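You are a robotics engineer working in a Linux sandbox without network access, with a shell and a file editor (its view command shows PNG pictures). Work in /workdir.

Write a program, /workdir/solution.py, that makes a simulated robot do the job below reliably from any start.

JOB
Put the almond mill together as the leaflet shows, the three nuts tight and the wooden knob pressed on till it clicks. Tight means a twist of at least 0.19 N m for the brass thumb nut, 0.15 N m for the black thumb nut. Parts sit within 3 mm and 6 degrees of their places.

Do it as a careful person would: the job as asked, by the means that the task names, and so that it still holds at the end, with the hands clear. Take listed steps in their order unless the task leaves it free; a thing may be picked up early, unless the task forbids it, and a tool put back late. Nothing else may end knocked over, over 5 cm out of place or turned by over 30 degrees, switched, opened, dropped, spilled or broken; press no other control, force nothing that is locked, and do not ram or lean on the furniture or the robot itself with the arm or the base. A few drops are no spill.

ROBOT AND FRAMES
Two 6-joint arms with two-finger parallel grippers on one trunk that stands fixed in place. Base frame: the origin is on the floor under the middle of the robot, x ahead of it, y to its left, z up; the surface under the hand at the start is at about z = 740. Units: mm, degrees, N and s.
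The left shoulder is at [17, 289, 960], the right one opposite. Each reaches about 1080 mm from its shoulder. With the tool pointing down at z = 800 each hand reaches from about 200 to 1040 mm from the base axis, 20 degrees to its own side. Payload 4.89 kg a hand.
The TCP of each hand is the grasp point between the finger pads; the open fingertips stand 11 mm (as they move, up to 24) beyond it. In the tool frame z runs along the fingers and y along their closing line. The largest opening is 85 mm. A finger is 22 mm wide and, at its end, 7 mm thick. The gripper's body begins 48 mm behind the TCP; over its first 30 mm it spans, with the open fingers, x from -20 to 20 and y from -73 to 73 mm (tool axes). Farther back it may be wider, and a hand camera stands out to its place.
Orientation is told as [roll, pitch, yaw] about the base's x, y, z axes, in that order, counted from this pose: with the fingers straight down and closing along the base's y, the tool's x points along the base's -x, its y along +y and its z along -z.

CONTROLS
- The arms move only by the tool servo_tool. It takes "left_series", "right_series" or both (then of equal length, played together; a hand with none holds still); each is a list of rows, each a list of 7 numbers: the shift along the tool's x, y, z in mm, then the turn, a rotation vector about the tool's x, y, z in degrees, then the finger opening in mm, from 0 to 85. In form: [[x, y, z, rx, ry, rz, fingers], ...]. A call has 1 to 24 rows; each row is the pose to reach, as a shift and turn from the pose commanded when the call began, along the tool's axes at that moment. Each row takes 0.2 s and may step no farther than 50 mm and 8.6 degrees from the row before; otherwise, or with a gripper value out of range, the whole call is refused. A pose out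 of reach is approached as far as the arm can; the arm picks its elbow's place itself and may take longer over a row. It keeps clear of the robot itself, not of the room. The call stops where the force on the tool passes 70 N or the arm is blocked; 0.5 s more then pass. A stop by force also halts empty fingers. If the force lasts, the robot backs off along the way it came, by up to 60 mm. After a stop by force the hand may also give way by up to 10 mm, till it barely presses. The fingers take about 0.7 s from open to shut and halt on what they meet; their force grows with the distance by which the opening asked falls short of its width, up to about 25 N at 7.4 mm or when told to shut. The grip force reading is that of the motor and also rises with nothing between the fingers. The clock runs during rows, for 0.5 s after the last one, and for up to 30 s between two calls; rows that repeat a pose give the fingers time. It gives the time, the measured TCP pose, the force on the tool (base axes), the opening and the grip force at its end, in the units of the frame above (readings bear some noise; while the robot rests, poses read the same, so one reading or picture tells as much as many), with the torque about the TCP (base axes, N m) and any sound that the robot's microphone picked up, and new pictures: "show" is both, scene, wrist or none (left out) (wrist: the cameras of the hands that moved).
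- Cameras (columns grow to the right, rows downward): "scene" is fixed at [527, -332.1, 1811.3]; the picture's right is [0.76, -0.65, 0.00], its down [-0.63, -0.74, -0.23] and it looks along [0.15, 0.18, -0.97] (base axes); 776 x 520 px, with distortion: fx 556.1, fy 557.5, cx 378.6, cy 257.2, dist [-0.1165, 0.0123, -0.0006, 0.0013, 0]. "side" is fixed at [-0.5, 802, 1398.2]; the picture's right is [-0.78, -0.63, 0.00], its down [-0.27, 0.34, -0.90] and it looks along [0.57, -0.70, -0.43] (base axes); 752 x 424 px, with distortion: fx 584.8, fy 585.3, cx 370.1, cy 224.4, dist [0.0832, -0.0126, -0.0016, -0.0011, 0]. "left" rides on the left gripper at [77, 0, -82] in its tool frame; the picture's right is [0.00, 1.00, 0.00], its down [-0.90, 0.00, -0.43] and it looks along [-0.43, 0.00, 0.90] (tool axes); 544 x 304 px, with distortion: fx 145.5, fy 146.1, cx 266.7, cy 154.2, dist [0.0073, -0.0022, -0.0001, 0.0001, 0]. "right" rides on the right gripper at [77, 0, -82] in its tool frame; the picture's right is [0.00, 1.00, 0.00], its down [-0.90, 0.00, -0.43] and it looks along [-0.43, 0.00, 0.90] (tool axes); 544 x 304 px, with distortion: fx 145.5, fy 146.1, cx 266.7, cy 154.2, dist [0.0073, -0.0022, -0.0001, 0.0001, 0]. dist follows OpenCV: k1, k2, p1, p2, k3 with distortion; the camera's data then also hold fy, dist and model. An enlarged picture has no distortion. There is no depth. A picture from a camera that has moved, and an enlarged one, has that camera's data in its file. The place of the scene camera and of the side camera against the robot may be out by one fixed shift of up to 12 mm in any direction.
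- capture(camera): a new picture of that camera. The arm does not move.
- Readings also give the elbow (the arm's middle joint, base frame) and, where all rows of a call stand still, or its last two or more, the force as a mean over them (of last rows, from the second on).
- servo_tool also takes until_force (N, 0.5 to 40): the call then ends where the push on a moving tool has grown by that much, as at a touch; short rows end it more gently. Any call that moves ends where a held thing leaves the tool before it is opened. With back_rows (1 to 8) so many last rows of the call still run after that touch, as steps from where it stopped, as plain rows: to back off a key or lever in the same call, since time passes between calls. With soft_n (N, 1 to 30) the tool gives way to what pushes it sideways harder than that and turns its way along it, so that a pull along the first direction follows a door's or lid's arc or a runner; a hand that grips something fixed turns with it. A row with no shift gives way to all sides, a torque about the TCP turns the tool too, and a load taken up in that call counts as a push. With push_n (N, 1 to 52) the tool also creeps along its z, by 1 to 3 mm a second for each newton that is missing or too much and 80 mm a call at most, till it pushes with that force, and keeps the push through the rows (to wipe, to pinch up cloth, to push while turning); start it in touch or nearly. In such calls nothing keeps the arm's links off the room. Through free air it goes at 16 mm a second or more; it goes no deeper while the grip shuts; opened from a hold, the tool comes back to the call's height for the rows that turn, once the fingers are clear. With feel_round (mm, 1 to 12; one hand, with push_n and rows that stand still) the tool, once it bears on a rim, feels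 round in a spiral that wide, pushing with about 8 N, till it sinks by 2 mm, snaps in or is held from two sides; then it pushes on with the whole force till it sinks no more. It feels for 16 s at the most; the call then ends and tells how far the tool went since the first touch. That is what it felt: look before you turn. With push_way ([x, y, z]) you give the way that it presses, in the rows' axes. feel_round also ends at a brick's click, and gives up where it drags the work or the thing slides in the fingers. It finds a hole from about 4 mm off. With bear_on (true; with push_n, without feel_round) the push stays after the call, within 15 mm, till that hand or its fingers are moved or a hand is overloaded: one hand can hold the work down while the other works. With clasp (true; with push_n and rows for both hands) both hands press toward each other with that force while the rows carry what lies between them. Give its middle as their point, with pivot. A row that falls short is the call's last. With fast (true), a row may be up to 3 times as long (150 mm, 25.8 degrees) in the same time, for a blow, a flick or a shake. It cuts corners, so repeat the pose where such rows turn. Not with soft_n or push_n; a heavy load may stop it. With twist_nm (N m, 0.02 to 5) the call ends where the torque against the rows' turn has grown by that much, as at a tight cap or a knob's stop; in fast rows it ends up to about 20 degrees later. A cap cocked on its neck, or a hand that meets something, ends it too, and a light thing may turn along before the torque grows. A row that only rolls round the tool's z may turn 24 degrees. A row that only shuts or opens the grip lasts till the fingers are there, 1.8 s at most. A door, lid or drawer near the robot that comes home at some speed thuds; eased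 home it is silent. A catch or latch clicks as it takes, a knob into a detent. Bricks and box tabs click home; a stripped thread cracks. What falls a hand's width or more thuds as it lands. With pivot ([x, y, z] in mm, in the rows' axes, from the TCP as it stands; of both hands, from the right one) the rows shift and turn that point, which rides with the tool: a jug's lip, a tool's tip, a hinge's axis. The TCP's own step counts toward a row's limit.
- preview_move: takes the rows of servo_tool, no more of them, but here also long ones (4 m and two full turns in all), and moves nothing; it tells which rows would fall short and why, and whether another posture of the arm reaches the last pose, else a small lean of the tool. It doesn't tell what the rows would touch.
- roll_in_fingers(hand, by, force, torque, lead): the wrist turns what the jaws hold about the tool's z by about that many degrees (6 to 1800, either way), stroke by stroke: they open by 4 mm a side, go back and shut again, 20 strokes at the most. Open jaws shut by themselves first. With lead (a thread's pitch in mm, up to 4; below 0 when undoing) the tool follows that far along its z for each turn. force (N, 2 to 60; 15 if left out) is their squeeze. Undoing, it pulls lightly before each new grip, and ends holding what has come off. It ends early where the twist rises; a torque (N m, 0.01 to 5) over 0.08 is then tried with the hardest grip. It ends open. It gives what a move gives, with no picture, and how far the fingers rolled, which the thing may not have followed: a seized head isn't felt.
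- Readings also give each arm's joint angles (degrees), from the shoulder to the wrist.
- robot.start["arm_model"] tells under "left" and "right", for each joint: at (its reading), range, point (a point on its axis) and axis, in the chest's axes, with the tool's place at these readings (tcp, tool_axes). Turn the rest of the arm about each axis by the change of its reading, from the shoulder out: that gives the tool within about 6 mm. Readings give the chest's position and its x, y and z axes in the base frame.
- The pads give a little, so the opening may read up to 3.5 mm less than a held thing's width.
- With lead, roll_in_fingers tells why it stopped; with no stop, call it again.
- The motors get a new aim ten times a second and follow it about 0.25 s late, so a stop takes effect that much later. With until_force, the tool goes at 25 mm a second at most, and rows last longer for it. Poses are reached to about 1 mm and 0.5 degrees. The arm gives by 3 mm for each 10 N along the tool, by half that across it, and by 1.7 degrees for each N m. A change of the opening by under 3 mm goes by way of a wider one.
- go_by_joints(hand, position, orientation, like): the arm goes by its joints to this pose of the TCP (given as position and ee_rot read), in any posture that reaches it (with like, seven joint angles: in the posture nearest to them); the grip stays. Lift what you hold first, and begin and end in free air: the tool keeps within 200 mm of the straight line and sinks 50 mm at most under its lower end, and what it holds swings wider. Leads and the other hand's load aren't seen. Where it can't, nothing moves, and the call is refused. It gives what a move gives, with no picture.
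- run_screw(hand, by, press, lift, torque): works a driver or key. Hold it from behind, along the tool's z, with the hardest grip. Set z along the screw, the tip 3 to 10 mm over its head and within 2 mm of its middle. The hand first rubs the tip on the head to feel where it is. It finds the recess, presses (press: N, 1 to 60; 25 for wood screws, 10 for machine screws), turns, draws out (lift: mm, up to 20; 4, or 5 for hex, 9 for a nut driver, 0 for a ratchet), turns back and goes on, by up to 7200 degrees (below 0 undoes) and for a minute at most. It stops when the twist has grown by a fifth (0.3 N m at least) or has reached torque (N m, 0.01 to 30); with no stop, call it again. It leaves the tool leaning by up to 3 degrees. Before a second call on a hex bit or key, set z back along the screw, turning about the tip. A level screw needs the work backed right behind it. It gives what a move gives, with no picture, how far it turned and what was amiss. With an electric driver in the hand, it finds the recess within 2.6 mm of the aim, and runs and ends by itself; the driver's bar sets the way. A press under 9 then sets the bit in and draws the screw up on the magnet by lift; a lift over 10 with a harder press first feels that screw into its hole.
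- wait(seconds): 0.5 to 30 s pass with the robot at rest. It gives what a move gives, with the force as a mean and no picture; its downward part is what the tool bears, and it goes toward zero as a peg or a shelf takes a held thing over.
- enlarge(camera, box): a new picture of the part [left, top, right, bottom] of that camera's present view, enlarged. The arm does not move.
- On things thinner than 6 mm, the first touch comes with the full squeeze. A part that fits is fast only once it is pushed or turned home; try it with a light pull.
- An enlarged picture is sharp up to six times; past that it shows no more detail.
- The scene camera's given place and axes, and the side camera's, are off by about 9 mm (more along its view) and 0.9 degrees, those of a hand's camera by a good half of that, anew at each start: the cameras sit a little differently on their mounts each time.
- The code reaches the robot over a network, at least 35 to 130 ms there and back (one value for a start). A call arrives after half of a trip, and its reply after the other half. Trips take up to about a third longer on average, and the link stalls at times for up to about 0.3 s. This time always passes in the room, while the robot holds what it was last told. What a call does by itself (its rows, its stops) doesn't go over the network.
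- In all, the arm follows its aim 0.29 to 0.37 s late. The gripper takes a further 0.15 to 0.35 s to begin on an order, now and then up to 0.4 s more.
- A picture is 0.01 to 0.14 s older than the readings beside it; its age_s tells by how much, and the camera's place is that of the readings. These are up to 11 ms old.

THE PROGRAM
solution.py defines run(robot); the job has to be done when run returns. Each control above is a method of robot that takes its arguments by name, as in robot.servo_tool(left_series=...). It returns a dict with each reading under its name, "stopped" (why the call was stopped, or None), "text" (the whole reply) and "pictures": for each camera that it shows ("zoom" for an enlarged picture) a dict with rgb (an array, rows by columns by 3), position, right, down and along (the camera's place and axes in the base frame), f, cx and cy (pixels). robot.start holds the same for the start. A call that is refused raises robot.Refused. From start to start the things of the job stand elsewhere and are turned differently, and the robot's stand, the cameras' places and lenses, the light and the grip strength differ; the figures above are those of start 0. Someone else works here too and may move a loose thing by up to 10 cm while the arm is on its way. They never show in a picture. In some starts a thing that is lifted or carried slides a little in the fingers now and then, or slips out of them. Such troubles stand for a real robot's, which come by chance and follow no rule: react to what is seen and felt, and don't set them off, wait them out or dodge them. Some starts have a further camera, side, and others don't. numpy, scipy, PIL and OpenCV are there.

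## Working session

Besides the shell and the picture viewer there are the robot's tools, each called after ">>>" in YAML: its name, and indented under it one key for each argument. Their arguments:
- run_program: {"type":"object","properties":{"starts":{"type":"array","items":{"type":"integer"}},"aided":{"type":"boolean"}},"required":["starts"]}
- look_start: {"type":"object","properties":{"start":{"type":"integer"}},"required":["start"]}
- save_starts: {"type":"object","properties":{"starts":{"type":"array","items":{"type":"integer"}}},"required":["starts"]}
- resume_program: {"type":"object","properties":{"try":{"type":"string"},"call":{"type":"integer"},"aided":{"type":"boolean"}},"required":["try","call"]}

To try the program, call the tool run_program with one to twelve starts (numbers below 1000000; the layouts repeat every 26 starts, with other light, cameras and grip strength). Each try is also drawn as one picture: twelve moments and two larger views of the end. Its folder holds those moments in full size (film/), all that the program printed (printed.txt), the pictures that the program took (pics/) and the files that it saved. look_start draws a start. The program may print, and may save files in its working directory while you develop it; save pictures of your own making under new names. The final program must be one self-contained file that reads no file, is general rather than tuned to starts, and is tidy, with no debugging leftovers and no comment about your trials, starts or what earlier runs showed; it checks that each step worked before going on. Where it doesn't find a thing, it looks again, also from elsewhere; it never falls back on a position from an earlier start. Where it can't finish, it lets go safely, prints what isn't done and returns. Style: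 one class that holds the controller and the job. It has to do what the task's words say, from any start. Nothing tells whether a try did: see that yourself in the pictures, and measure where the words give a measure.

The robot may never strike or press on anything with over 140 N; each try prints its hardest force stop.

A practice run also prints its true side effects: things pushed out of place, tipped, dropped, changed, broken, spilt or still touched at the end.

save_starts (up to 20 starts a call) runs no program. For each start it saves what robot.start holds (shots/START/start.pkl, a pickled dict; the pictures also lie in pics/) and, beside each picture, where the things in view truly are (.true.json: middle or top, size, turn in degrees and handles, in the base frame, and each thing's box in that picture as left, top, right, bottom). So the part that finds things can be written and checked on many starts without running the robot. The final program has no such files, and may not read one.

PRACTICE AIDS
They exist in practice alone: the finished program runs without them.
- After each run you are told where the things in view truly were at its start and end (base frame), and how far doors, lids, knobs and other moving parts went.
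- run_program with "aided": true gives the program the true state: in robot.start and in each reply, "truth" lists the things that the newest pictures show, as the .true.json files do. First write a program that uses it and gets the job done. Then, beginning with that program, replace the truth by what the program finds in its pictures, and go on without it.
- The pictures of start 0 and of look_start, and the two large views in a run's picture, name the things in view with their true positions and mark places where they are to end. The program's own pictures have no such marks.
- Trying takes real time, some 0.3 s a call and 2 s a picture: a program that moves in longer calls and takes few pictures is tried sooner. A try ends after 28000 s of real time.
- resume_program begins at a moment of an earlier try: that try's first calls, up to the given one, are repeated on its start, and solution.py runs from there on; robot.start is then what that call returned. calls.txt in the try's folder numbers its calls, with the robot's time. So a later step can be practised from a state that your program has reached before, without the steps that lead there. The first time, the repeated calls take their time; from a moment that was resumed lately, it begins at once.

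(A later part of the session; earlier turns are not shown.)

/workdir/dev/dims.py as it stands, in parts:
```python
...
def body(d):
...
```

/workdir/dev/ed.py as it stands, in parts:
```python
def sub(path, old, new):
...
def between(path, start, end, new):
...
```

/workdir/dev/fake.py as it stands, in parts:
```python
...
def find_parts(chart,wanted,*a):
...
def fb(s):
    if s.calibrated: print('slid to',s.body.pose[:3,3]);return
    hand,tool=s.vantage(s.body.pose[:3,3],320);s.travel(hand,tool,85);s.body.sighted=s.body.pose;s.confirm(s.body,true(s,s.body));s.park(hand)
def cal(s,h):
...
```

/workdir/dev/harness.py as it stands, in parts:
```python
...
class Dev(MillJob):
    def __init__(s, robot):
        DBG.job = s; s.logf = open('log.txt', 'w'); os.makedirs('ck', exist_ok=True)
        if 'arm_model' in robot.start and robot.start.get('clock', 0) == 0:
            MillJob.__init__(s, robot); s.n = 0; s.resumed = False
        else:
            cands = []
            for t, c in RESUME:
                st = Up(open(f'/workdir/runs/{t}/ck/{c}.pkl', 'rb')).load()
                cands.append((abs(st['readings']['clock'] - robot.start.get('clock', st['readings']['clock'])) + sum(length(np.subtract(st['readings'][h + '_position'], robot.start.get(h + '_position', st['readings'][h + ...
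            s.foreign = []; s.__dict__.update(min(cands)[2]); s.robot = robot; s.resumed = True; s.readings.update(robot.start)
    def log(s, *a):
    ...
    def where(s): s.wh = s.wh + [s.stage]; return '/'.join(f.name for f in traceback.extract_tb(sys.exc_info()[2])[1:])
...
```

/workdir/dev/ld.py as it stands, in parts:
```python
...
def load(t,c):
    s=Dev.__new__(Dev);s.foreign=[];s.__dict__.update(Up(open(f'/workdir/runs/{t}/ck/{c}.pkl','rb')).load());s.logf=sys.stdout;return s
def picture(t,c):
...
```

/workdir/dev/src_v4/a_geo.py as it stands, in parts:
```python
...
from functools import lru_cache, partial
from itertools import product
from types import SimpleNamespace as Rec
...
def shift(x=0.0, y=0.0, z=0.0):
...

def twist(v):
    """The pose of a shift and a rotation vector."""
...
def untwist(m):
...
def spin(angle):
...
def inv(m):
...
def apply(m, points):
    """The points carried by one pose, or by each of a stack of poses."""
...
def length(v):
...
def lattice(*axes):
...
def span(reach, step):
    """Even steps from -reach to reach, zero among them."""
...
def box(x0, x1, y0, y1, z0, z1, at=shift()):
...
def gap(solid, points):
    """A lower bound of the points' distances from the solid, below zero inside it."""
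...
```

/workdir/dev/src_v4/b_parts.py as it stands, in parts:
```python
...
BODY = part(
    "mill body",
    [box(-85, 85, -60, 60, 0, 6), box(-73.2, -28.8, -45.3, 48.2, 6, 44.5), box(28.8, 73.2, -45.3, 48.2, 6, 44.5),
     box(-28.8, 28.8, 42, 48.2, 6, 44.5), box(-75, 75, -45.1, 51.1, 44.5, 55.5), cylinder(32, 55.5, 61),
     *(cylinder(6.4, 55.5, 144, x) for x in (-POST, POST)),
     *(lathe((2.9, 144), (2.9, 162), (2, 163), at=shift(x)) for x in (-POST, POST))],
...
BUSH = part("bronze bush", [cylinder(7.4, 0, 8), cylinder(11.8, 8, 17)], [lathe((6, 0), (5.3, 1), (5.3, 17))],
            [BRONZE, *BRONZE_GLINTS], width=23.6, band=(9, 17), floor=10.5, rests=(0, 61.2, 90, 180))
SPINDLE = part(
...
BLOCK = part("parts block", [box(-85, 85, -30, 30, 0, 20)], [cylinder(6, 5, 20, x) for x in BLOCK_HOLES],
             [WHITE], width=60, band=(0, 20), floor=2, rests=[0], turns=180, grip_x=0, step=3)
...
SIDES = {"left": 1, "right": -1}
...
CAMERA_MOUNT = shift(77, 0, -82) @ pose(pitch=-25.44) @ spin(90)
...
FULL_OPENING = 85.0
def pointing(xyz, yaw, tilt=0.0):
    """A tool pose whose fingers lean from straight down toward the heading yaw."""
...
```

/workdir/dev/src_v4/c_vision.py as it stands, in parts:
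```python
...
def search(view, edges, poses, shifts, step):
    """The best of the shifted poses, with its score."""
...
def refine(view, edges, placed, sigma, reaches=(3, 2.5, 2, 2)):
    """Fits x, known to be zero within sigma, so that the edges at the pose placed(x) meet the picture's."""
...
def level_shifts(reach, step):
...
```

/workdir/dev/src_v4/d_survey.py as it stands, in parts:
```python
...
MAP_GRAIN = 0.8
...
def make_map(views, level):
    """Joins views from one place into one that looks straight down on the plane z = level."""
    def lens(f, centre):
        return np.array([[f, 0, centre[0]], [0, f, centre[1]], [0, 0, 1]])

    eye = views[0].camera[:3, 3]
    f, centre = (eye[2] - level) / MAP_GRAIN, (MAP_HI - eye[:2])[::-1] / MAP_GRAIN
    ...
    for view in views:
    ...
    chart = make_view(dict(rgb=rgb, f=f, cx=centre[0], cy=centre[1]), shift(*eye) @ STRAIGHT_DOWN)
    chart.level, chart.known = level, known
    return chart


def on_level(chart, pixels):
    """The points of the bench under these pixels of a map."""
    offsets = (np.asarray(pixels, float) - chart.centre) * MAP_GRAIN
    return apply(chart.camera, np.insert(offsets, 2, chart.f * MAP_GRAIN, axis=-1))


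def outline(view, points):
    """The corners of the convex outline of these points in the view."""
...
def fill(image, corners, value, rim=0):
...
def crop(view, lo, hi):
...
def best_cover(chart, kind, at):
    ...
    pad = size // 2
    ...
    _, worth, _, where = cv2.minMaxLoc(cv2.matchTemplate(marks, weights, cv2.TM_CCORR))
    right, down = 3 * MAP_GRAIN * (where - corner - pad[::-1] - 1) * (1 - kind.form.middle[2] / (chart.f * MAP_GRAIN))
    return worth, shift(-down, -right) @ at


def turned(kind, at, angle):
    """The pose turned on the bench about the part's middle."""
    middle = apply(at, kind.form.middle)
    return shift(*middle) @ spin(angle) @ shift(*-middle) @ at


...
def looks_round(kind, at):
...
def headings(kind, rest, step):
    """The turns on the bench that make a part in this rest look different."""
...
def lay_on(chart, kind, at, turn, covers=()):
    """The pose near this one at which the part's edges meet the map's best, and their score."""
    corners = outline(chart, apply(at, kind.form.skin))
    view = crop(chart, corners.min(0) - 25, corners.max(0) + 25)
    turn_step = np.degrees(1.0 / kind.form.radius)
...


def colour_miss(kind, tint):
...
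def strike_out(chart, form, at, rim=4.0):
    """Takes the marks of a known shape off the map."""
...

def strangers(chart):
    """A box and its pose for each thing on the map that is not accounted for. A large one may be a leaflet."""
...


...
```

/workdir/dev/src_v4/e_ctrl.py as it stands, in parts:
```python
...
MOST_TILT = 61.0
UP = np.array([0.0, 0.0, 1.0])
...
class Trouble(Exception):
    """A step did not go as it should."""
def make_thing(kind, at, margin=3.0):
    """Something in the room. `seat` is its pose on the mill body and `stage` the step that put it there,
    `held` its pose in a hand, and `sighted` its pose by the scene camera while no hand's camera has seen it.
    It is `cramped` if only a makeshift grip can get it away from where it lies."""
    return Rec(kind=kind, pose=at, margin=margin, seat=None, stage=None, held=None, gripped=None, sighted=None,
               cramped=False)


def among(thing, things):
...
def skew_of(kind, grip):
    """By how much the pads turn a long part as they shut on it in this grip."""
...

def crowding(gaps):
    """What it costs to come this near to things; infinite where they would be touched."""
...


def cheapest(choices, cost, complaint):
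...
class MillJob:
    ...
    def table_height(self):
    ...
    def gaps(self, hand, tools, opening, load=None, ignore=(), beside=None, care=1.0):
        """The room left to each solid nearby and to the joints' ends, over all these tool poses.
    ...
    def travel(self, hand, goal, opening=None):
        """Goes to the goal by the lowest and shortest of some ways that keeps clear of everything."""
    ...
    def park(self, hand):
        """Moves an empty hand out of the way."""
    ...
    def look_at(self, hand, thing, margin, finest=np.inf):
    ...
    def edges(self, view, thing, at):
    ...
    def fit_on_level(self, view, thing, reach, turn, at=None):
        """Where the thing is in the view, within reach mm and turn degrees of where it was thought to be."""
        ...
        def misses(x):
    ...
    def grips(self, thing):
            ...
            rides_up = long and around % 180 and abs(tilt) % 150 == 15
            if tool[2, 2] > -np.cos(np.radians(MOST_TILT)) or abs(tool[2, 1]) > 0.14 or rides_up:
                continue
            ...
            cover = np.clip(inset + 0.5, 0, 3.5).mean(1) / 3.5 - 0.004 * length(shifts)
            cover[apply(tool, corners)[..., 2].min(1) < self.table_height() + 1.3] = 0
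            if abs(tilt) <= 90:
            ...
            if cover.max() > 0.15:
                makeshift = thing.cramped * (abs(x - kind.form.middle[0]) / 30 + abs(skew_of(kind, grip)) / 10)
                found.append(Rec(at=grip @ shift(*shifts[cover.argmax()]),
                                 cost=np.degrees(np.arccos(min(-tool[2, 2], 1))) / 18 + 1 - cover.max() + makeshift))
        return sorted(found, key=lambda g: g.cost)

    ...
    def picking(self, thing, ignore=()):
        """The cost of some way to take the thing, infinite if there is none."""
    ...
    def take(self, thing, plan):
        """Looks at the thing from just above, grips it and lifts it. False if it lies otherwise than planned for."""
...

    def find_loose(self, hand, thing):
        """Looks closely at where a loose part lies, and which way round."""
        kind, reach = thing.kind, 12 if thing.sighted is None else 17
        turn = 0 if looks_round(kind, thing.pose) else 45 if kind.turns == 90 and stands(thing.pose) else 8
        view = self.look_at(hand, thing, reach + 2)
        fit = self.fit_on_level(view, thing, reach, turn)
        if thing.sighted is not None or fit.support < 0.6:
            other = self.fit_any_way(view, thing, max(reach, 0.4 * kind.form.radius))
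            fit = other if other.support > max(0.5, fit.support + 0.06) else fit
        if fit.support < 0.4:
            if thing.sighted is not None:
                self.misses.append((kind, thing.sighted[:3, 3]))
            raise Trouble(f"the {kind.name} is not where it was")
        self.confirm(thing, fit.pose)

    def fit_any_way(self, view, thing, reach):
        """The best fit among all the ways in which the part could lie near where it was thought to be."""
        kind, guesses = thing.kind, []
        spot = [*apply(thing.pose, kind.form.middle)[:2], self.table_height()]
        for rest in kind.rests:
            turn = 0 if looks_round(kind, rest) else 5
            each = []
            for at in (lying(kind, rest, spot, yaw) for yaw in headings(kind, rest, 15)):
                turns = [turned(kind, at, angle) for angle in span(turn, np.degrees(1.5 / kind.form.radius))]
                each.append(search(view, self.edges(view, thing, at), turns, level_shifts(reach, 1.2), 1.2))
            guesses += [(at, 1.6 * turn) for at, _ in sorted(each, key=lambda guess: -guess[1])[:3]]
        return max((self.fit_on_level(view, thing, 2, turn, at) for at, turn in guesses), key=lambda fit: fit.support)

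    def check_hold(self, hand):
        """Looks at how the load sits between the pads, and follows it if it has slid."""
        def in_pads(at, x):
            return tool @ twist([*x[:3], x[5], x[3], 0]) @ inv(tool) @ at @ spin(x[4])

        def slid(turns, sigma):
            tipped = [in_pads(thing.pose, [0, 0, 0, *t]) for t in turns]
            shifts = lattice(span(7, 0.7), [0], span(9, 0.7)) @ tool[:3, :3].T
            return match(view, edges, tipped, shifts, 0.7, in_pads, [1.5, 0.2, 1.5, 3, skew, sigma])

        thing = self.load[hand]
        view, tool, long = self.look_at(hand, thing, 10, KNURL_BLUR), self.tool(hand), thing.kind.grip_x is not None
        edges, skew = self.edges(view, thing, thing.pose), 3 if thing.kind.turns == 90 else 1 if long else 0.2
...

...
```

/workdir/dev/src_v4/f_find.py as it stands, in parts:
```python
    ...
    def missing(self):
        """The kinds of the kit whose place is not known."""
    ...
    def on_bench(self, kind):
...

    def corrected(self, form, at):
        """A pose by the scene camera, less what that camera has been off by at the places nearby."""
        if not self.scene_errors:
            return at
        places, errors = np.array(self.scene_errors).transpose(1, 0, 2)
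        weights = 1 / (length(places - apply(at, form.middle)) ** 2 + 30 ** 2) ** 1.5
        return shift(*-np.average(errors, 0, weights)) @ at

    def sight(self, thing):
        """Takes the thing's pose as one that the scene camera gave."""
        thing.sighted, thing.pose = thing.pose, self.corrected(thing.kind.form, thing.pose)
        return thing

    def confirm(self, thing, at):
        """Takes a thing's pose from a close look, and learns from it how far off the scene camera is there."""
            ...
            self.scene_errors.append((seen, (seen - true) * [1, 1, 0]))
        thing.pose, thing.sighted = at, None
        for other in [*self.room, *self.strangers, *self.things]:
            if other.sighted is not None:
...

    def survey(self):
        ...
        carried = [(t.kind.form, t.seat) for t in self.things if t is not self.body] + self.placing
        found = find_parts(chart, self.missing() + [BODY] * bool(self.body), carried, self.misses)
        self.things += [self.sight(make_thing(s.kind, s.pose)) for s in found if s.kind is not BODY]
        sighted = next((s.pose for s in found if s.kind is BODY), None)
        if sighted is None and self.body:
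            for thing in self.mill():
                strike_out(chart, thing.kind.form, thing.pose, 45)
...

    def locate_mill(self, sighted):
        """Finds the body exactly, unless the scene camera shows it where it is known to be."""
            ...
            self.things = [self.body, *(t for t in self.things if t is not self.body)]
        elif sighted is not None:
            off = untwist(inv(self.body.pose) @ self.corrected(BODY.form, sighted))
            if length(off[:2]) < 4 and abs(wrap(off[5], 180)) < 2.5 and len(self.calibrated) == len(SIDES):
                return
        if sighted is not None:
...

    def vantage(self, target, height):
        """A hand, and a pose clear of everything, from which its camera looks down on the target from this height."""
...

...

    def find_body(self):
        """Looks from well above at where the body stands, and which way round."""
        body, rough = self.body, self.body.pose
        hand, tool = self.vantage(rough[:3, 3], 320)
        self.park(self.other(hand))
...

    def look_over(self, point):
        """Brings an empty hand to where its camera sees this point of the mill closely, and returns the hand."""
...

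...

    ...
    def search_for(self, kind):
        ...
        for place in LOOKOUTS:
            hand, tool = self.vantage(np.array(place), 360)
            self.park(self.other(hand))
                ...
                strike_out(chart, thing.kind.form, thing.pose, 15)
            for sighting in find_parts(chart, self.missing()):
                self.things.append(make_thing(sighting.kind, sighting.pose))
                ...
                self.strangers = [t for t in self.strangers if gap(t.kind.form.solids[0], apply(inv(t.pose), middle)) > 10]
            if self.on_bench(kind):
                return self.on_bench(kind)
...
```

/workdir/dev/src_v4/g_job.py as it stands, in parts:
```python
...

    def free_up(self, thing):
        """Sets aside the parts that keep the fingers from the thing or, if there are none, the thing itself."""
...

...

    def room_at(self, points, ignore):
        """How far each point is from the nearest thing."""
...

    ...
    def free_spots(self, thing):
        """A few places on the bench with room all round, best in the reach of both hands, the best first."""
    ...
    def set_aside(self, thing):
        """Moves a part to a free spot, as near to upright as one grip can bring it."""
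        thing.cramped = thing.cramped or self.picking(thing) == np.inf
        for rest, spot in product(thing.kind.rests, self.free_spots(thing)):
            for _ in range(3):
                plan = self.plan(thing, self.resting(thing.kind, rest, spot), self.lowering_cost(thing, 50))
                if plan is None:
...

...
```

```bash
cd /workdir/dev; export OMP_NUM_THREADS=1; tail -4 ../runs/025_start65/calls.txt | cut -c1-400; python3 - <<'EOF'
exec(open('/workdir/dev/ld.py').read())
for c in (112,113):
    s=load('025_start65',c); print(s.readings['text'][:900]); print([t for t in s.readings['truth'] if 'bush' in t['name']][-1])
EOF
grep -n "set_aside" ../runs/019_start7/log.txt | grep "set_fingers" | cut -c1-220; grep "set_fingers" ../runs/020_start30/log.txt | grep "close_on" | cut -c1-200 | head -4
```

```text
110 250.5 s servo_tool
111 252.0 s servo_tool
112 253.4 s servo_tool
113 254.8 s servo_tool
clock: 253.4
left_position: [269.5, 290.9, 1058.0]
left_ee_rot: [-0.2, 0.0, 0.0]
left_contact_force: [0.0, -0.1, 0.2]
left_mean force: [-0.07, 0.17, -0.06]
left_wrist_torque: [0.0, 0.02, -0.02]
left_width: 39.4
left_grasp_force: 0.0
left_joint angles: [-1.6, -42.1, 0.0, 128.5, 86.3, 89.8, -1.7]
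left_elbow: [-224.1, 404.6, 1276.8]
right_position: [521.6, -13.6, 763.9]
right_ee_rot: [0.2, 60.0, 105.2]
right_contact_force: [-1.1, 0.1, -0.6]
right_mean force: [0.15, 0.04, 0.06]
right_wrist_torque: [0.02, 0.02, -0.03]
right_width: 23.9
right_grasp_force: 43.9
right_joint angles: [45.7, 54.7, 0.0, 75.7, 88.9, 138.1, -40.2]
right_elbow: [296.2, -167.3, 1205.7]
right joints allow a turn about the tool's z of: [210.0, -130.0]
chest position: [0.1, 0.0, 959.9]
chest axes: [[1.0, 0.0, 0.0], [0.0, 1.0, 0.0], [0.0, 0.0, 1.0]]
{'name': 'bronze bush', 'centre': [526.0, -29.0, 749.0], 'size': [24.0, 24.0, 17.0], 'yaw': -13.0, 'tilt': 180, 'foot_top_z': [740.0, 757.0]}
clock: 254.8
left_position: [269.5, 290.9, 1058.0]
left_ee_rot: [-0.2, 0.0, 0.0]
left_contact_force: [0.2, 0.6, 0.2]
left_wrist_torque: [-0.02, -0.01, -0.02]
left_width: 39.4
left_grasp_force: 0.1
left_joint angles: [-1.6, -42.1, 0.0, 128.5, 86.3, 89.8, -1.7]
left_elbow: [-224.1, 404.6, 1276.8]
right_position: [521.9, -13.9, 799.1]
right_ee_rot: [0.2, 60.0, 105.2]
right_contact_force: [-0.5, -0.1, 0.9]
right_wrist_torque: [0.01, -0.04, -0.03]
right_width: 0.1
right_grasp_force: 35.6
right_joint angles: [45.6, 51.7, 0.0, 75.6, 85.8, 138.1, -40.3]
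right_elbow: [288.5, -175.9, 1225.0]
right joints allow a turn about the tool's z of: [210.0, -130.0]
chest position: [0.1, 0.0, 959.9]
chest axes: [[1.0, 0.0, 0.0], [0.0, 1.0, 0.0], [0.0, 0.0, 1.0]]
{'name': 'bronze bush', 'centre': [532.0, -29.0, 748.0], 'size': [24.0, 24.0, 17.0], 'yaw': -8.0, 'tilt': 180, 'foot_top_z': [740.0, 757.0]}
376:236 t354 onto/bring/fetch/free_up/set_aside/take/close_on/set_fingers   L [545.6, -186.1, 785.8] [0.0, 0.0, 0.3] F[0.3, 0.1, 0.7] T[-0.02, 0.02, 0.01] w28.2  
389:243 t361 to/bring/fetch/free_up/set_aside/put_down/let_go/set_fingers   L [479.3, 23.9, 785.8] [0.0, -0.2, 0.3] F[-0.9, 0.6, 0.4] T[-0.02, -0.03, -0.02] w35.1  
606:401 t655 onto/bring/fetch/free_up/set_aside/take/close_on/set_fingers   R [774.0, 34.7, 764.2] [0.3, 59.8, 150.0] F[-0.4, 0.0, -0.2] T[-0.01, -0.02, 0.01] w22.9  
620:409 t667 to/bring/fetch/free_up/set_aside/put_down/let_go/set_fingers   R [723.9, 60.5, 766.4] [0.0, -29.7, 59.9] F[0.2, -0.4, 0.0] T[-0.01, -0.02, -0.02] w30.0  
757:501 t783 onto/bring/fetch/free_up/set_aside/take/close_on/set_fingers   R [730.9, -515.1, 770.1] [-0.2, 29.6, 18.6] F[0.1, 0.0, 2.0] T[-0.05, -0.02, 0.02] w22.4  
772:508 t791 to/bring/fetch/free_up/set_aside/put_down/let_go/set_fingers   R [562.9, -321.7, 770.0] [-0.3, 31.2, 33.3] F[-0.9, -0.3, 0.9] T[-0.02, -0.02, 0.02] w28.1  
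826:547 t840 _black_nut/fetch/free_up/set_aside/take/close_on/set_fingers   L [736.4, 255.1, 767.8] [0.3, 0.1, 0.3] F[0.1, 0.4, 1.2] T[0.0, -0.03, 0.0] w26.0  
839:554 t847 lack_nut/fetch/free_up/set_aside/put_down/let_go/set_fingers   L [629.6, 76.8, 767.9] [0.1, -0.2, -30.1] F[-0.1, -0.3, -0.5] T[-0.02, 0.0, -0.03] w31.7  
42 t89 fit_drawer/slide_drawer_in/fetch/take/close_on/set_fingers   R [455.0, 22.9, 768.5] [0.1, -0.3, 42.7] F[-0.8, 0.4, -0.2] T[-0.02, -0.03, 0.0] w55.9  
74 t134 fit_drawer/shut_drawer/close_on/set_fingers   R [601.6, -209.2, 783.1] [-0.1, -15.5, 45.0] F[-0.9, -0.6, 0.6] T[0.02, -0.01, 0.0] w17.7  
89 t154 mbda>/stack/lower_onto/bring/fetch/take/close_on/set_fingers   R [503.3, -61.4, 773.5] [-0.2, -0.2, 0.0] F[0.9, 0.4, 0.2] T[0.0, -0.03, -0.02] w23.7  
126 t198 mbda>/stack/lower_onto/bring/fetch/take/close_on/set_fingers   R [702.7, 44.9, 860.6] [-0.3, 0.0, 73.0] F[-0.1, 0.1, 0.1] T[-0.02, 0.06, -0.03] w9.8  
```

View /workdir/runs/025_start65/film.png

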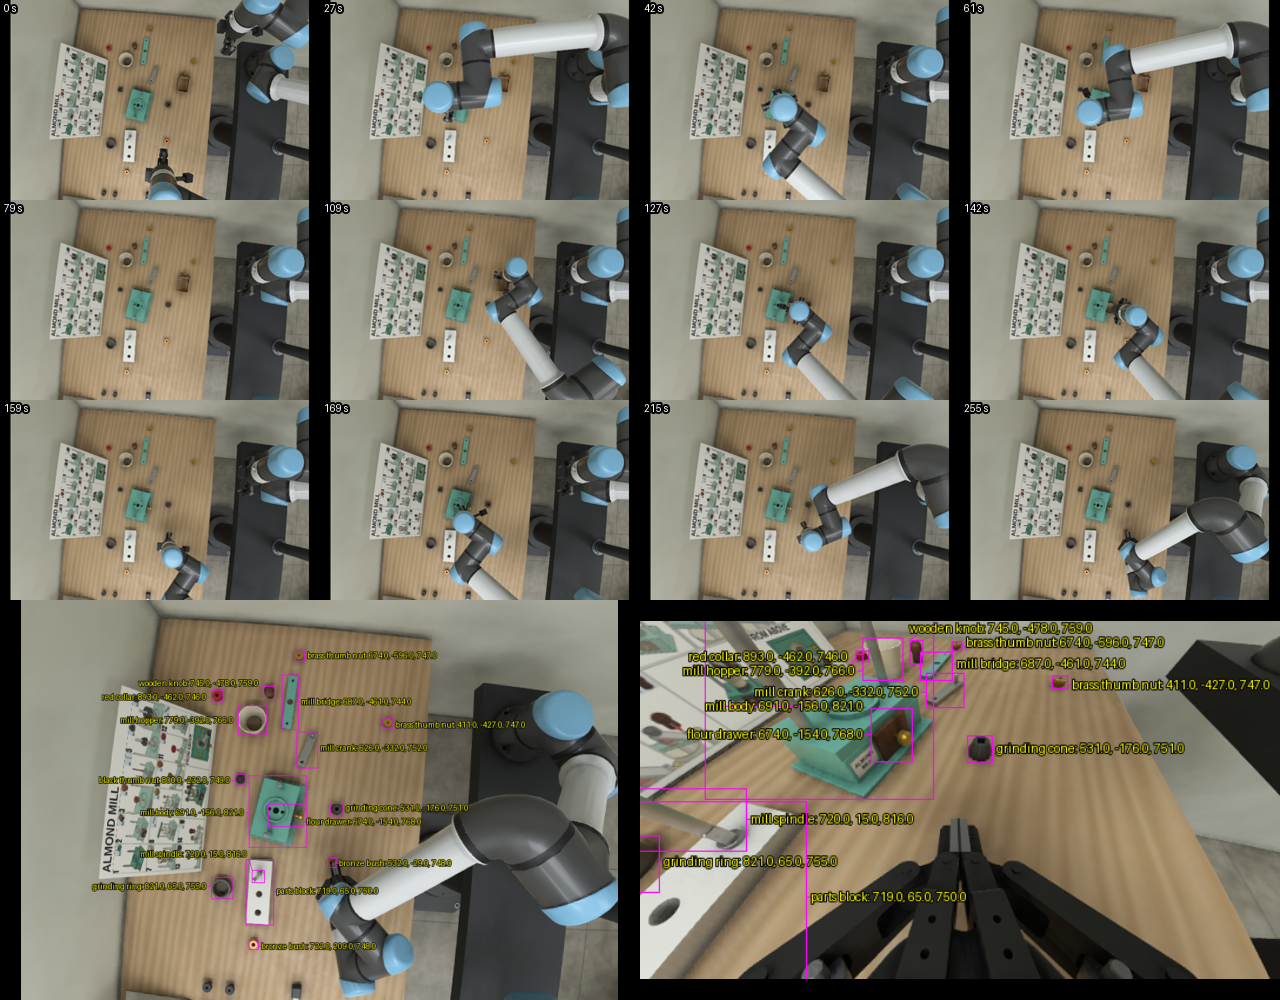

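```bash
cd /workdir/dev; export OMP_NUM_THREADS=1; cat > /tmp/e.py <<'EOF'
import sys; sys.path.insert(0,'/workdir/dev')
from ed import *
# rests: the side first
sub(B,"rests=(0, 61.2, 90, 180))","rests=(0, 90, 61.2, 180))")
sub(B,"KIT = [","TOPS = [(BODY, box(-75, 75, -45, 51, 0, 55.5)), (BLOCK, BLOCK.form.solids[0])]\nKIT = [")
# maps with another ground
sub(D,"    chart.level, chart.known = level, known\n","    chart.level, chart.known = level, known\n")
sub(D,'''    """The points of the bench under these pixels of a map."""
    offsets = (np.asarray(pixels, float) - chart.centre) * MAP_GRAIN
    return apply(chart.camera, np.insert(offsets, 2, chart.f * MAP_GRAIN, axis=-1))
''','''    """The points of the ground under these pixels of a map."""
    rays = np.insert((np.asarray(pixels, float) - chart.centre) / chart.f, 2, 1, axis=-1)
    return apply(chart.camera, rays * (chart.camera[2, 3] - chart.level))
''')
sub(D,"    right, down = 3 * MAP_GRAIN * (where - corner - pad[::-1] - 1) * (1 - kind.form.middle[2] / (chart.f * MAP_GRAIN))\n",
      "    right, down = 3 * (where - corner - pad[::-1] - 1) * (chart.camera[2, 3] - apply(at, kind.form.middle)[2]) / chart.f\n")
sub(D,'''def turned(kind, at, angle):
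    """The pose turned on the bench about the part's middle."""
    middle = apply(at, kind.form.middle)
    return shift(*middle) @ spin(angle) @ shift(*-middle) @ at
''','''def turned(kind, at, angle, axis=(0, 0, 1)):
    """The pose turned about the part's middle."""
    middle = apply(at, kind.form.middle)
    return shift(*middle) @ twist([0, 0, 0, *np.multiply(angle, axis)]) @ shift(*-middle) @ at


def lowest(kind, at):
    return apply(at, kind.form.skin)[:, 2].min()
''')
sub(D,'def strangers(chart):','''def top_of(chart, base, top, at, covers):
    """The piece of the map round the body or the block, with its top for the ground and the covers struck out."""
    corners = outline(chart, apply(at, lattice(*np.c_[top.lo, top.hi][:2], [top.hi[2]])))
    piece = crop(chart, corners.min(0) - 120, corners.max(0) + 120)
    area = fill(np.zeros(piece.marks.shape, np.uint8), corners - chart.centre + piece.centre, 1)
    piece.marks = np.where(area, np.where(colour_miss(base, piece.tint) < 1.5, -1, 1), piece.marks).astype(np.float32)
    piece.level = at[2, 3] + top.hi[2]
    posts = Rec(solids=[solid for solid in base.form.solids if solid.hi[2] > top.hi[2] + 20])
    for form, seat in [(posts, at), *covers]:
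        strike_out(piece, form, seat, 2)
    return piece


def strangers(chart):''')
sub(D,"        corners = outline(chart, apply(at, kind.form.skin))\n    view","XX") if 0 else None
# things
sub(E,'''    `held` its pose in a hand, and `sighted` its pose by the scene camera while no hand's camera has seen it.
    It is `cramped` if only a makeshift grip can get it away from where it lies."""
    return Rec(kind=kind, pose=at, margin=margin, seat=None, stage=None, held=None, gripped=None, sighted=None,
               cramped=False)''','''    `held` its pose in a hand, and `sighted` its pose by the scene camera. It is `rough` until it is looked at
    closely, and `cramped` if only a makeshift grip can get it away from where it lies."""
    return Rec(kind=kind, pose=at, margin=margin, seat=None, stage=None, held=None, gripped=None, sighted=None,
               rough=True, cramped=False)''')
sub(E,'''            if tool[2, 2] > -np.cos(np.radians(MOST_TILT)) or abs(tool[2, 1]) > 0.14 or rides_up:''','''            if tool[2, 2] > -np.cos(np.radians(MOST_TILT)) or abs(tool[2, 1]) > 0.14 + 0.5 * thing.cramped or rides_up:''')
sub(E,'''.min(1) < self.table_height() + 1.3] = 0''','''.min(1) < lowest(kind, thing.pose) + 1.3] = 0''')
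sub(E,'''                makeshift = thing.cramped * (abs(x - kind.form.middle[0]) / 30 + abs(skew_of(kind, grip)) / 10)
''','''                makeshift = thing.cramped * (abs(x - kind.form.middle[0]) / 30 + abs(skew_of(kind, grip)) / 10
                                             + 4 * abs(tool[2, 1]))
''')
between(E,'    def find_loose','    def check_hold','''    def find_loose(self, hand, thing):
        """Looks closely at where a loose part lies, and which way round."""
        kind, reach = thing.kind, 17 if thing.rough else 12
        view = self.look_at(hand, thing, reach + 2)
        fit = self.fit_on_level(view, thing, reach, 0 if looks_round(kind, thing.pose) else 8)
        if thing.rough or fit.support < 0.6:
            guesses = self.guess_rests(view, thing, max(reach, 0.4 * kind.form.radius))
            others = [self.fit_on_level(view, thing, 2, 0 if looks_round(kind, at) else 8, at) for at in guesses]
            fit = surer(fit, others, 0.06)
            if fit.support < 0.7:
                fit = surer(fit, self.fit_leaning(view, thing, [fit.pose, *guesses]), 0.12)
        if fit.support < 0.4:
            if thing.sighted is not None:
                self.misses.append((kind, thing.sighted[:3, 3]))
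            raise Trouble(f"the {kind.name} is not where it was")
        self.confirm(thing, fit.pose)

    def guess_rests(self, view, thing, reach):
        """The likeliest poses for each way in which the part could lie near where it was thought to be."""
        kind, guesses = thing.kind, []
        spot = [*apply(thing.pose, kind.form.middle)[:2], lowest(kind, thing.pose)]
        for rest in kind.rests:
            turns = span(0 if looks_round(kind, rest) else 5, np.degrees(1.5 / kind.form.radius))
            each = [search(view, self.edges(view, thing, at), [turned(kind, at, a) for a in turns], level_shifts(reach, 1.2), 1.2)
                    for at in (lying(kind, rest, spot, yaw) for yaw in headings(kind, rest, 15))]
            guesses += [at for at, _ in sorted(each, key=lambda guess: -guess[1])[:3]]
        return guesses

    def fit_leaning(self, view, thing, guesses):
        """Fits of a part that leans on something, found by tipping the guesses further and further."""
        def tipped(at, angle, axis):
            at = turned(kind, at, angle, axis)
            ray = apply(at, kind.form.middle) - view.camera[:3, 3]
            at = shift(*ray * (ground - lowest(kind, at)) / ray[2]) @ at
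            return search(view, self.edges(view, thing, at), [at], level_shifts(4 + kind.form.radius / 12, 1.2), 1.2)

        kind, ground = thing.kind, lowest(thing.kind, thing.pose)
        beam = [tipped(at, 0, UP) for at in guesses]
        for angle in (14, 14, 14, 7, 7, 3.5, 2):
            tried = beam + [tipped(at, a, axis) for at, _ in beam for a in (angle, -angle) for axis in np.eye(3)]
            beam = []
            for at, score in sorted(tried, key=lambda guess: -guess[1]):
                if len(beam) < 5 and all(unlike(kind, at, other) > angle / 2 for other, _ in beam):
                    beam.append((at, score))
        return [refine(view, self.edges(view, thing, at), partial(nudged, at), [2, 2, 1.5, 3, 3, 3], (4, 3, 2.5, 2, 2))
                for at, _ in beam]

''')
sub(E,'def crowding(','''def unlike(kind, a, b):
    """By how many degrees two poses of a part differ, a round part's turn about its axis aside."""
    return length(untwist(inv(a) @ b)[3:5 if kind.turns is None else 6])


def surer(fit, others, lead):
    """The best of the other fits if it has this lead over the fit and is good in itself, else the fit."""
    def merit(f):
        return f.support * min(1.0, f.count / 80)

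    best = max(others, key=merit)
    return best if merit(best) > max(0.5, merit(fit) + lead) else fit


def crowding(''')
between(F,'    def corrected','    def sight(','''    def corrected(self, form, at):
        """A pose by the scene camera, less that camera's error, which changes evenly over the bench."""
        if not self.scene_errors:
            return at
        places, errors = np.array(self.scene_errors).transpose(1, 0, 2)
        terms = np.c_[np.ones(len(places)), (places - apply(at, form.middle))[:, :2] / 125]
        fit = np.vstack([errors[0], np.zeros((2, 3))])
        for _ in range(6):
            weighed = terms.T / (1 + (length(errors - terms @ fit) / 3) ** 2)
            fit = np.linalg.solve(weighed @ terms + np.diag([0, 1, 1]), weighed @ errors)
        return shift(*-fit[0]) @ at

''')
sub(F,"        thing.pose, thing.sighted = at, None\n","        thing.pose, thing.sighted, thing.rough = at, None, False\n")
sub(F,'''        if sighted is not None:
            self.scene_errors = [(place, error) for place, error in self.scene_errors if length(place - sighted[:3, 3]) > 100]
            self.body.sighted = sighted
''','''        if sighted is not None:
            self.body.sighted = sighted
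''')
sub(F,'''        self.things += [self.sight(make_thing(s.kind, s.pose)) for s in found if s.kind is not BODY]
''','''        self.things += [self.sight(make_thing(s.kind, s.pose)) for s in found if s.kind is not BODY]
''')
between(F,'        found = find_parts(chart, self.missing() + [BODY]','        self.things += [self.sight','''        found = find_parts(chart, self.missing() + [BODY] * bool(self.body), carried, self.misses)
        covers = [(form, s.pose @ seat) for s in found if s.kind is BODY for form, seat in carried]
''')
sub(F,'''        if sighted is None and self.body:
''','''        for s in self.found_on_tops(chart, found, covers):
            self.things.append(self.sight(make_thing(s.kind, s.pose)))
        if sighted is None and self.body:
''')
sub(F,'    def locate_mill','''    def found_on_tops(self, chart, known, covers):
        """Sightings of missing parts that have come to lie on the body or on the block."""
        for (base, top), thing in product(TOPS, known):
            wanted = [kind for kind in self.missing() if not among(kind, (BODY, BLOCK))]
            if thing.kind is base and wanted:
                others = [(t.kind.form, t.pose) for t in known if t is not thing]
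                yield from find_parts(top_of(chart, base, top, thing.pose, covers + others), wanted, misses=self.misses)

    def locate_mill''')
between(F,'            for sighting in find_parts(chart, self.missing()):','            if self.on_bench(kind):','''            for sighting in chain(find_parts(chart, self.missing()), self.found_on_tops(chart, list(self.things), [])):
                self.things.append(make_thing(sighting.kind, sighting.pose))
                middle = apply(sighting.pose, sighting.kind.form.middle)
                self.strangers = [t for t in self.strangers if gap(t.kind.form.solids[0], apply(inv(t.pose), middle)) > 10]
''')
sub(A,"from itertools import product","from itertools import chain, product")
sub(F,'    def look_over','''    def inspect(self, thing):
        """Goes to look at a loose part from straight above."""
        points = apply(thing.pose, thing.kind.form.skin)
        hand, tool = self.vantage(points.mean(0), points[:, 2].max() - self.table_height() + np.array([90, 140, 200]))
        self.park(self.other(hand))
        self.travel(hand, tool, FULL_OPENING)
        self.find_loose(hand, thing)

    def look_over''')
between(F,'    def vantage','    def find_body','''    def vantage(self, target, heights):
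        """A hand, and a pose clear of everything, from which its camera looks down on the target from one of the heights."""
        def cost(choice):
            hand, tool = choice
            return (crowding(self.gaps(hand, [tool], FULL_OPENING) - 25) + length((tool - self.tool(hand))[:3, 3]) / 200
                    + length((tool @ CAMERA_MOUNT)[:2, 3] - target[:2]) / 50 + tool[2, 3] / 50)

        choices = [(hand, pointing((target[0] - back, target[1], self.table_height() + height), yaw))
                   for hand, back, height, yaw in product(SIDES, (0, 60, 120, 200, 300), heights, (0, 180))]
        return cheapest(choices, cost, "no place to look from")

''')
sub(F,"self.vantage(rough[:3, 3], 320)","self.vantage(rough[:3, 3], [320])")
sub(F,"self.vantage(np.array(place), 360)","self.vantage(np.array(place), [360])")
sub('/workdir/dev/fake.py',"pose[:3,3],320)","pose[:3,3],[320])")
between(G,'    def free_up','    def room_at','''    def stuck(self, thing):
        """Whether not even a makeshift grip can get at the thing."""
        thing.cramped = thing.cramped or self.picking(thing) == np.inf
        return self.picking(thing) == np.inf

    def free_up(self, thing):
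        """Sets aside the parts that keep the fingers from the thing or, if there are none, the thing itself."""
        blockers = self.blockers(partial(self.picking, thing), thing)
        if blockers is None or any(map(self.stuck, blockers)):
            thing.cramped = True
            blockers = self.blockers(partial(self.picking, thing), thing)
        for other in blockers or ():
            self.set_aside(other)
        if thing.cramped or not blockers:
            self.set_aside(thing)

    def fetch(self, thing, goals, place_cost, hands=SIDES):
        """Takes the thing in a grip that suits one of the goals, making room or setting it down elsewhere if need be."""
        for _ in range(8):
            plan = self.plan(thing, goals, place_cost, hands)
            if plan is None and thing.rough:
                self.inspect(thing)
            elif plan is None:
                self.free_up(thing)
            elif self.take(thing, plan):
                return plan
        raise Trouble(f"no way to take the {thing.kind.name}")

''')
sub(G,'''        thing.cramped = thing.cramped or self.picking(thing) == np.inf
        for rest, spot in product(thing.kind.rests, self.free_spots(thing)):
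            for _ in range(3):
''','''        if self.stuck(thing) and thing.rough:
            self.inspect(thing)
        for rest, spot in product(thing.kind.rests, self.free_spots(thing)):
            for _ in range(3):
''')
for f in (H,'/workdir/dev/ld.py'):
    s=open(f).read()
sub(H,"s.robot = robot; s.resumed = True;","[t.__dict__.setdefault('rough', t.sighted is not None) for t in s.things]; s.robot = robot; s.resumed = True;")
sub('/workdir/dev/ld.py',";s.logf=sys.stdout;return s",";s.logf=sys.stdout;[t.__dict__.setdefault('rough',t.sighted is not None) for t in s.things];return s")
EOF
python3 /tmp/e.py; ./mk.sh x6.py; sed -n '/def survey/,/def locate_mill/p' src/f_find.py; grep -n "survey/chart_bench" ../runs/025_start63/log.txt | awk 'NR%9==1' | cut -c1-60
```

```text
    def survey(self):
        """Finds the room, the mill and every loose part with the scene camera."""
        for hand in SIDES:
            self.park(hand)
        chart = self.chart_bench("scene")
        if not self.room:
            walls = [fixture([box(0, 500, -2000, 2000, 0, 1500)], wall_pose(chart, heading), 12) for heading in (0, -90)]
            self.room = [self.sight(thing) for thing in [make_thing(LEAFLET, find_leaflet(chart), 10), *walls]]
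            self.front_edge = wall_pose(chart, 180)
        for thing in [self.room[0], *self.foreign]:
            strike_out(chart, thing.kind.form, thing.sighted, 8)
        self.things = [t for t in self.mill() if t is self.body or t.stage < self.stage]
        carried = [(t.kind.form, t.seat) for t in self.things if t is not self.body] + self.placing
        found = find_parts(chart, self.missing() + [BODY] * bool(self.body), carried, self.misses)
        covers = [(form, s.pose @ seat) for s in found if s.kind is BODY for form, seat in carried]
        self.things += [self.sight(make_thing(s.kind, s.pose)) for s in found if s.kind is not BODY]
        sighted = next((s.pose for s in found if s.kind is BODY), None)
        for s in self.found_on_tops(chart, found, covers):
            self.things.append(self.sight(make_thing(s.kind, s.pose)))
        if sighted is None and self.body:
            for thing in self.mill():
                strike_out(chart, thing.kind.form, thing.pose, 45)
        self.strike_arms(chart, 45)
        self.strangers = self.foreign + [self.sight(fixture([solid], at, 3)) for solid, at in strangers(chart)]
        if len(found) == len(KIT) and not self.foreign:
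            self.foreign = [t for t in self.strangers if t.kind.form.hi[2] < 100]
        self.say("survey", [k.name for k in self.missing()], [(t.pose[:2, 3].round(), t.kind.form.hi.round()) for t in self.strangers if t.pose[1, 3] < 330])  # DEV
        self.locate_mill(sighted)

    def found_on_tops(self, chart, known, covers):
        """Sightings of missing parts that have come to lie on the body or on the block."""
        for (base, top), thing in product(TOPS, known):
            wanted = [kind for kind in self.missing() if not among(kind, (BODY, BLOCK))]
            if thing.kind is base and wanted:
                others = [(t.kind.form, t.pose) for t in known if t is not thing]
                yield from find_parts(top_of(chart, base, top, thing.pose, covers + others), wanted, misses=self.misses)

    def locate_mill(self, sighted):
3:3 t5 survey/chart_bench enlarge    
80:37 t89 survey/chart_bench enlarge    
328:189 t318 survey/chart_bench enlarge    
409:245 t371 survey/chart_bench enlarge    
```

```bash
cd /workdir/dev; ls; ls src; wc -l src/*; cat mk.sh
```

```text
a.png
b.png
base.py
body.pkl
c.png
cal0.py
cal1.py
col0.py
d.png
dims.py
dims2.py
e1.py
e2.py
e3.py
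e4.py
e5.py
e6.py
e7.py
e8.py
ed.py
fake.py
g0.png
g1.png
geo.py
harness.py
ld.py
leaf.png
leaf_a.png
leaf_b.png
leaf_c.png
m.py
mk.sh
mosaic.py
room0.py
shapes0.py
sr.py
src
src_v0
src_v1
src_v2
src_v3
src_v4
sv.py
t0.py
t1.py
t2.py
t3.py
t4.py
t5.py
t6.py
t7.py
t8.py
t9.py
tr.py
u.py
why.py
x1.py
x2.py
x3.py
x4.py
x5.py
x6.py
x7.py
x8.py
x9.py
xlib.py
a_geo.py
b_parts.py
c_vision.py
d_survey.py
e_ctrl.py
f_find.py
g_job.py
   199 src/a_geo.py
   148 src/b_parts.py
   151 src/c_vision.py
   287 src/d_survey.py
   563 src/e_ctrl.py
   235 src/f_find.py
   693 src/g_job.py
  2276 total
#!/bin/bash
# mk.sh EXP : solution.py = src + harness + EXP
cd /workdir/dev; cat src/[a-y]_*.py harness.py "$1" > ../solution.py; python3 -c "import ast;ast.parse(open('../solution.py').read())"
```

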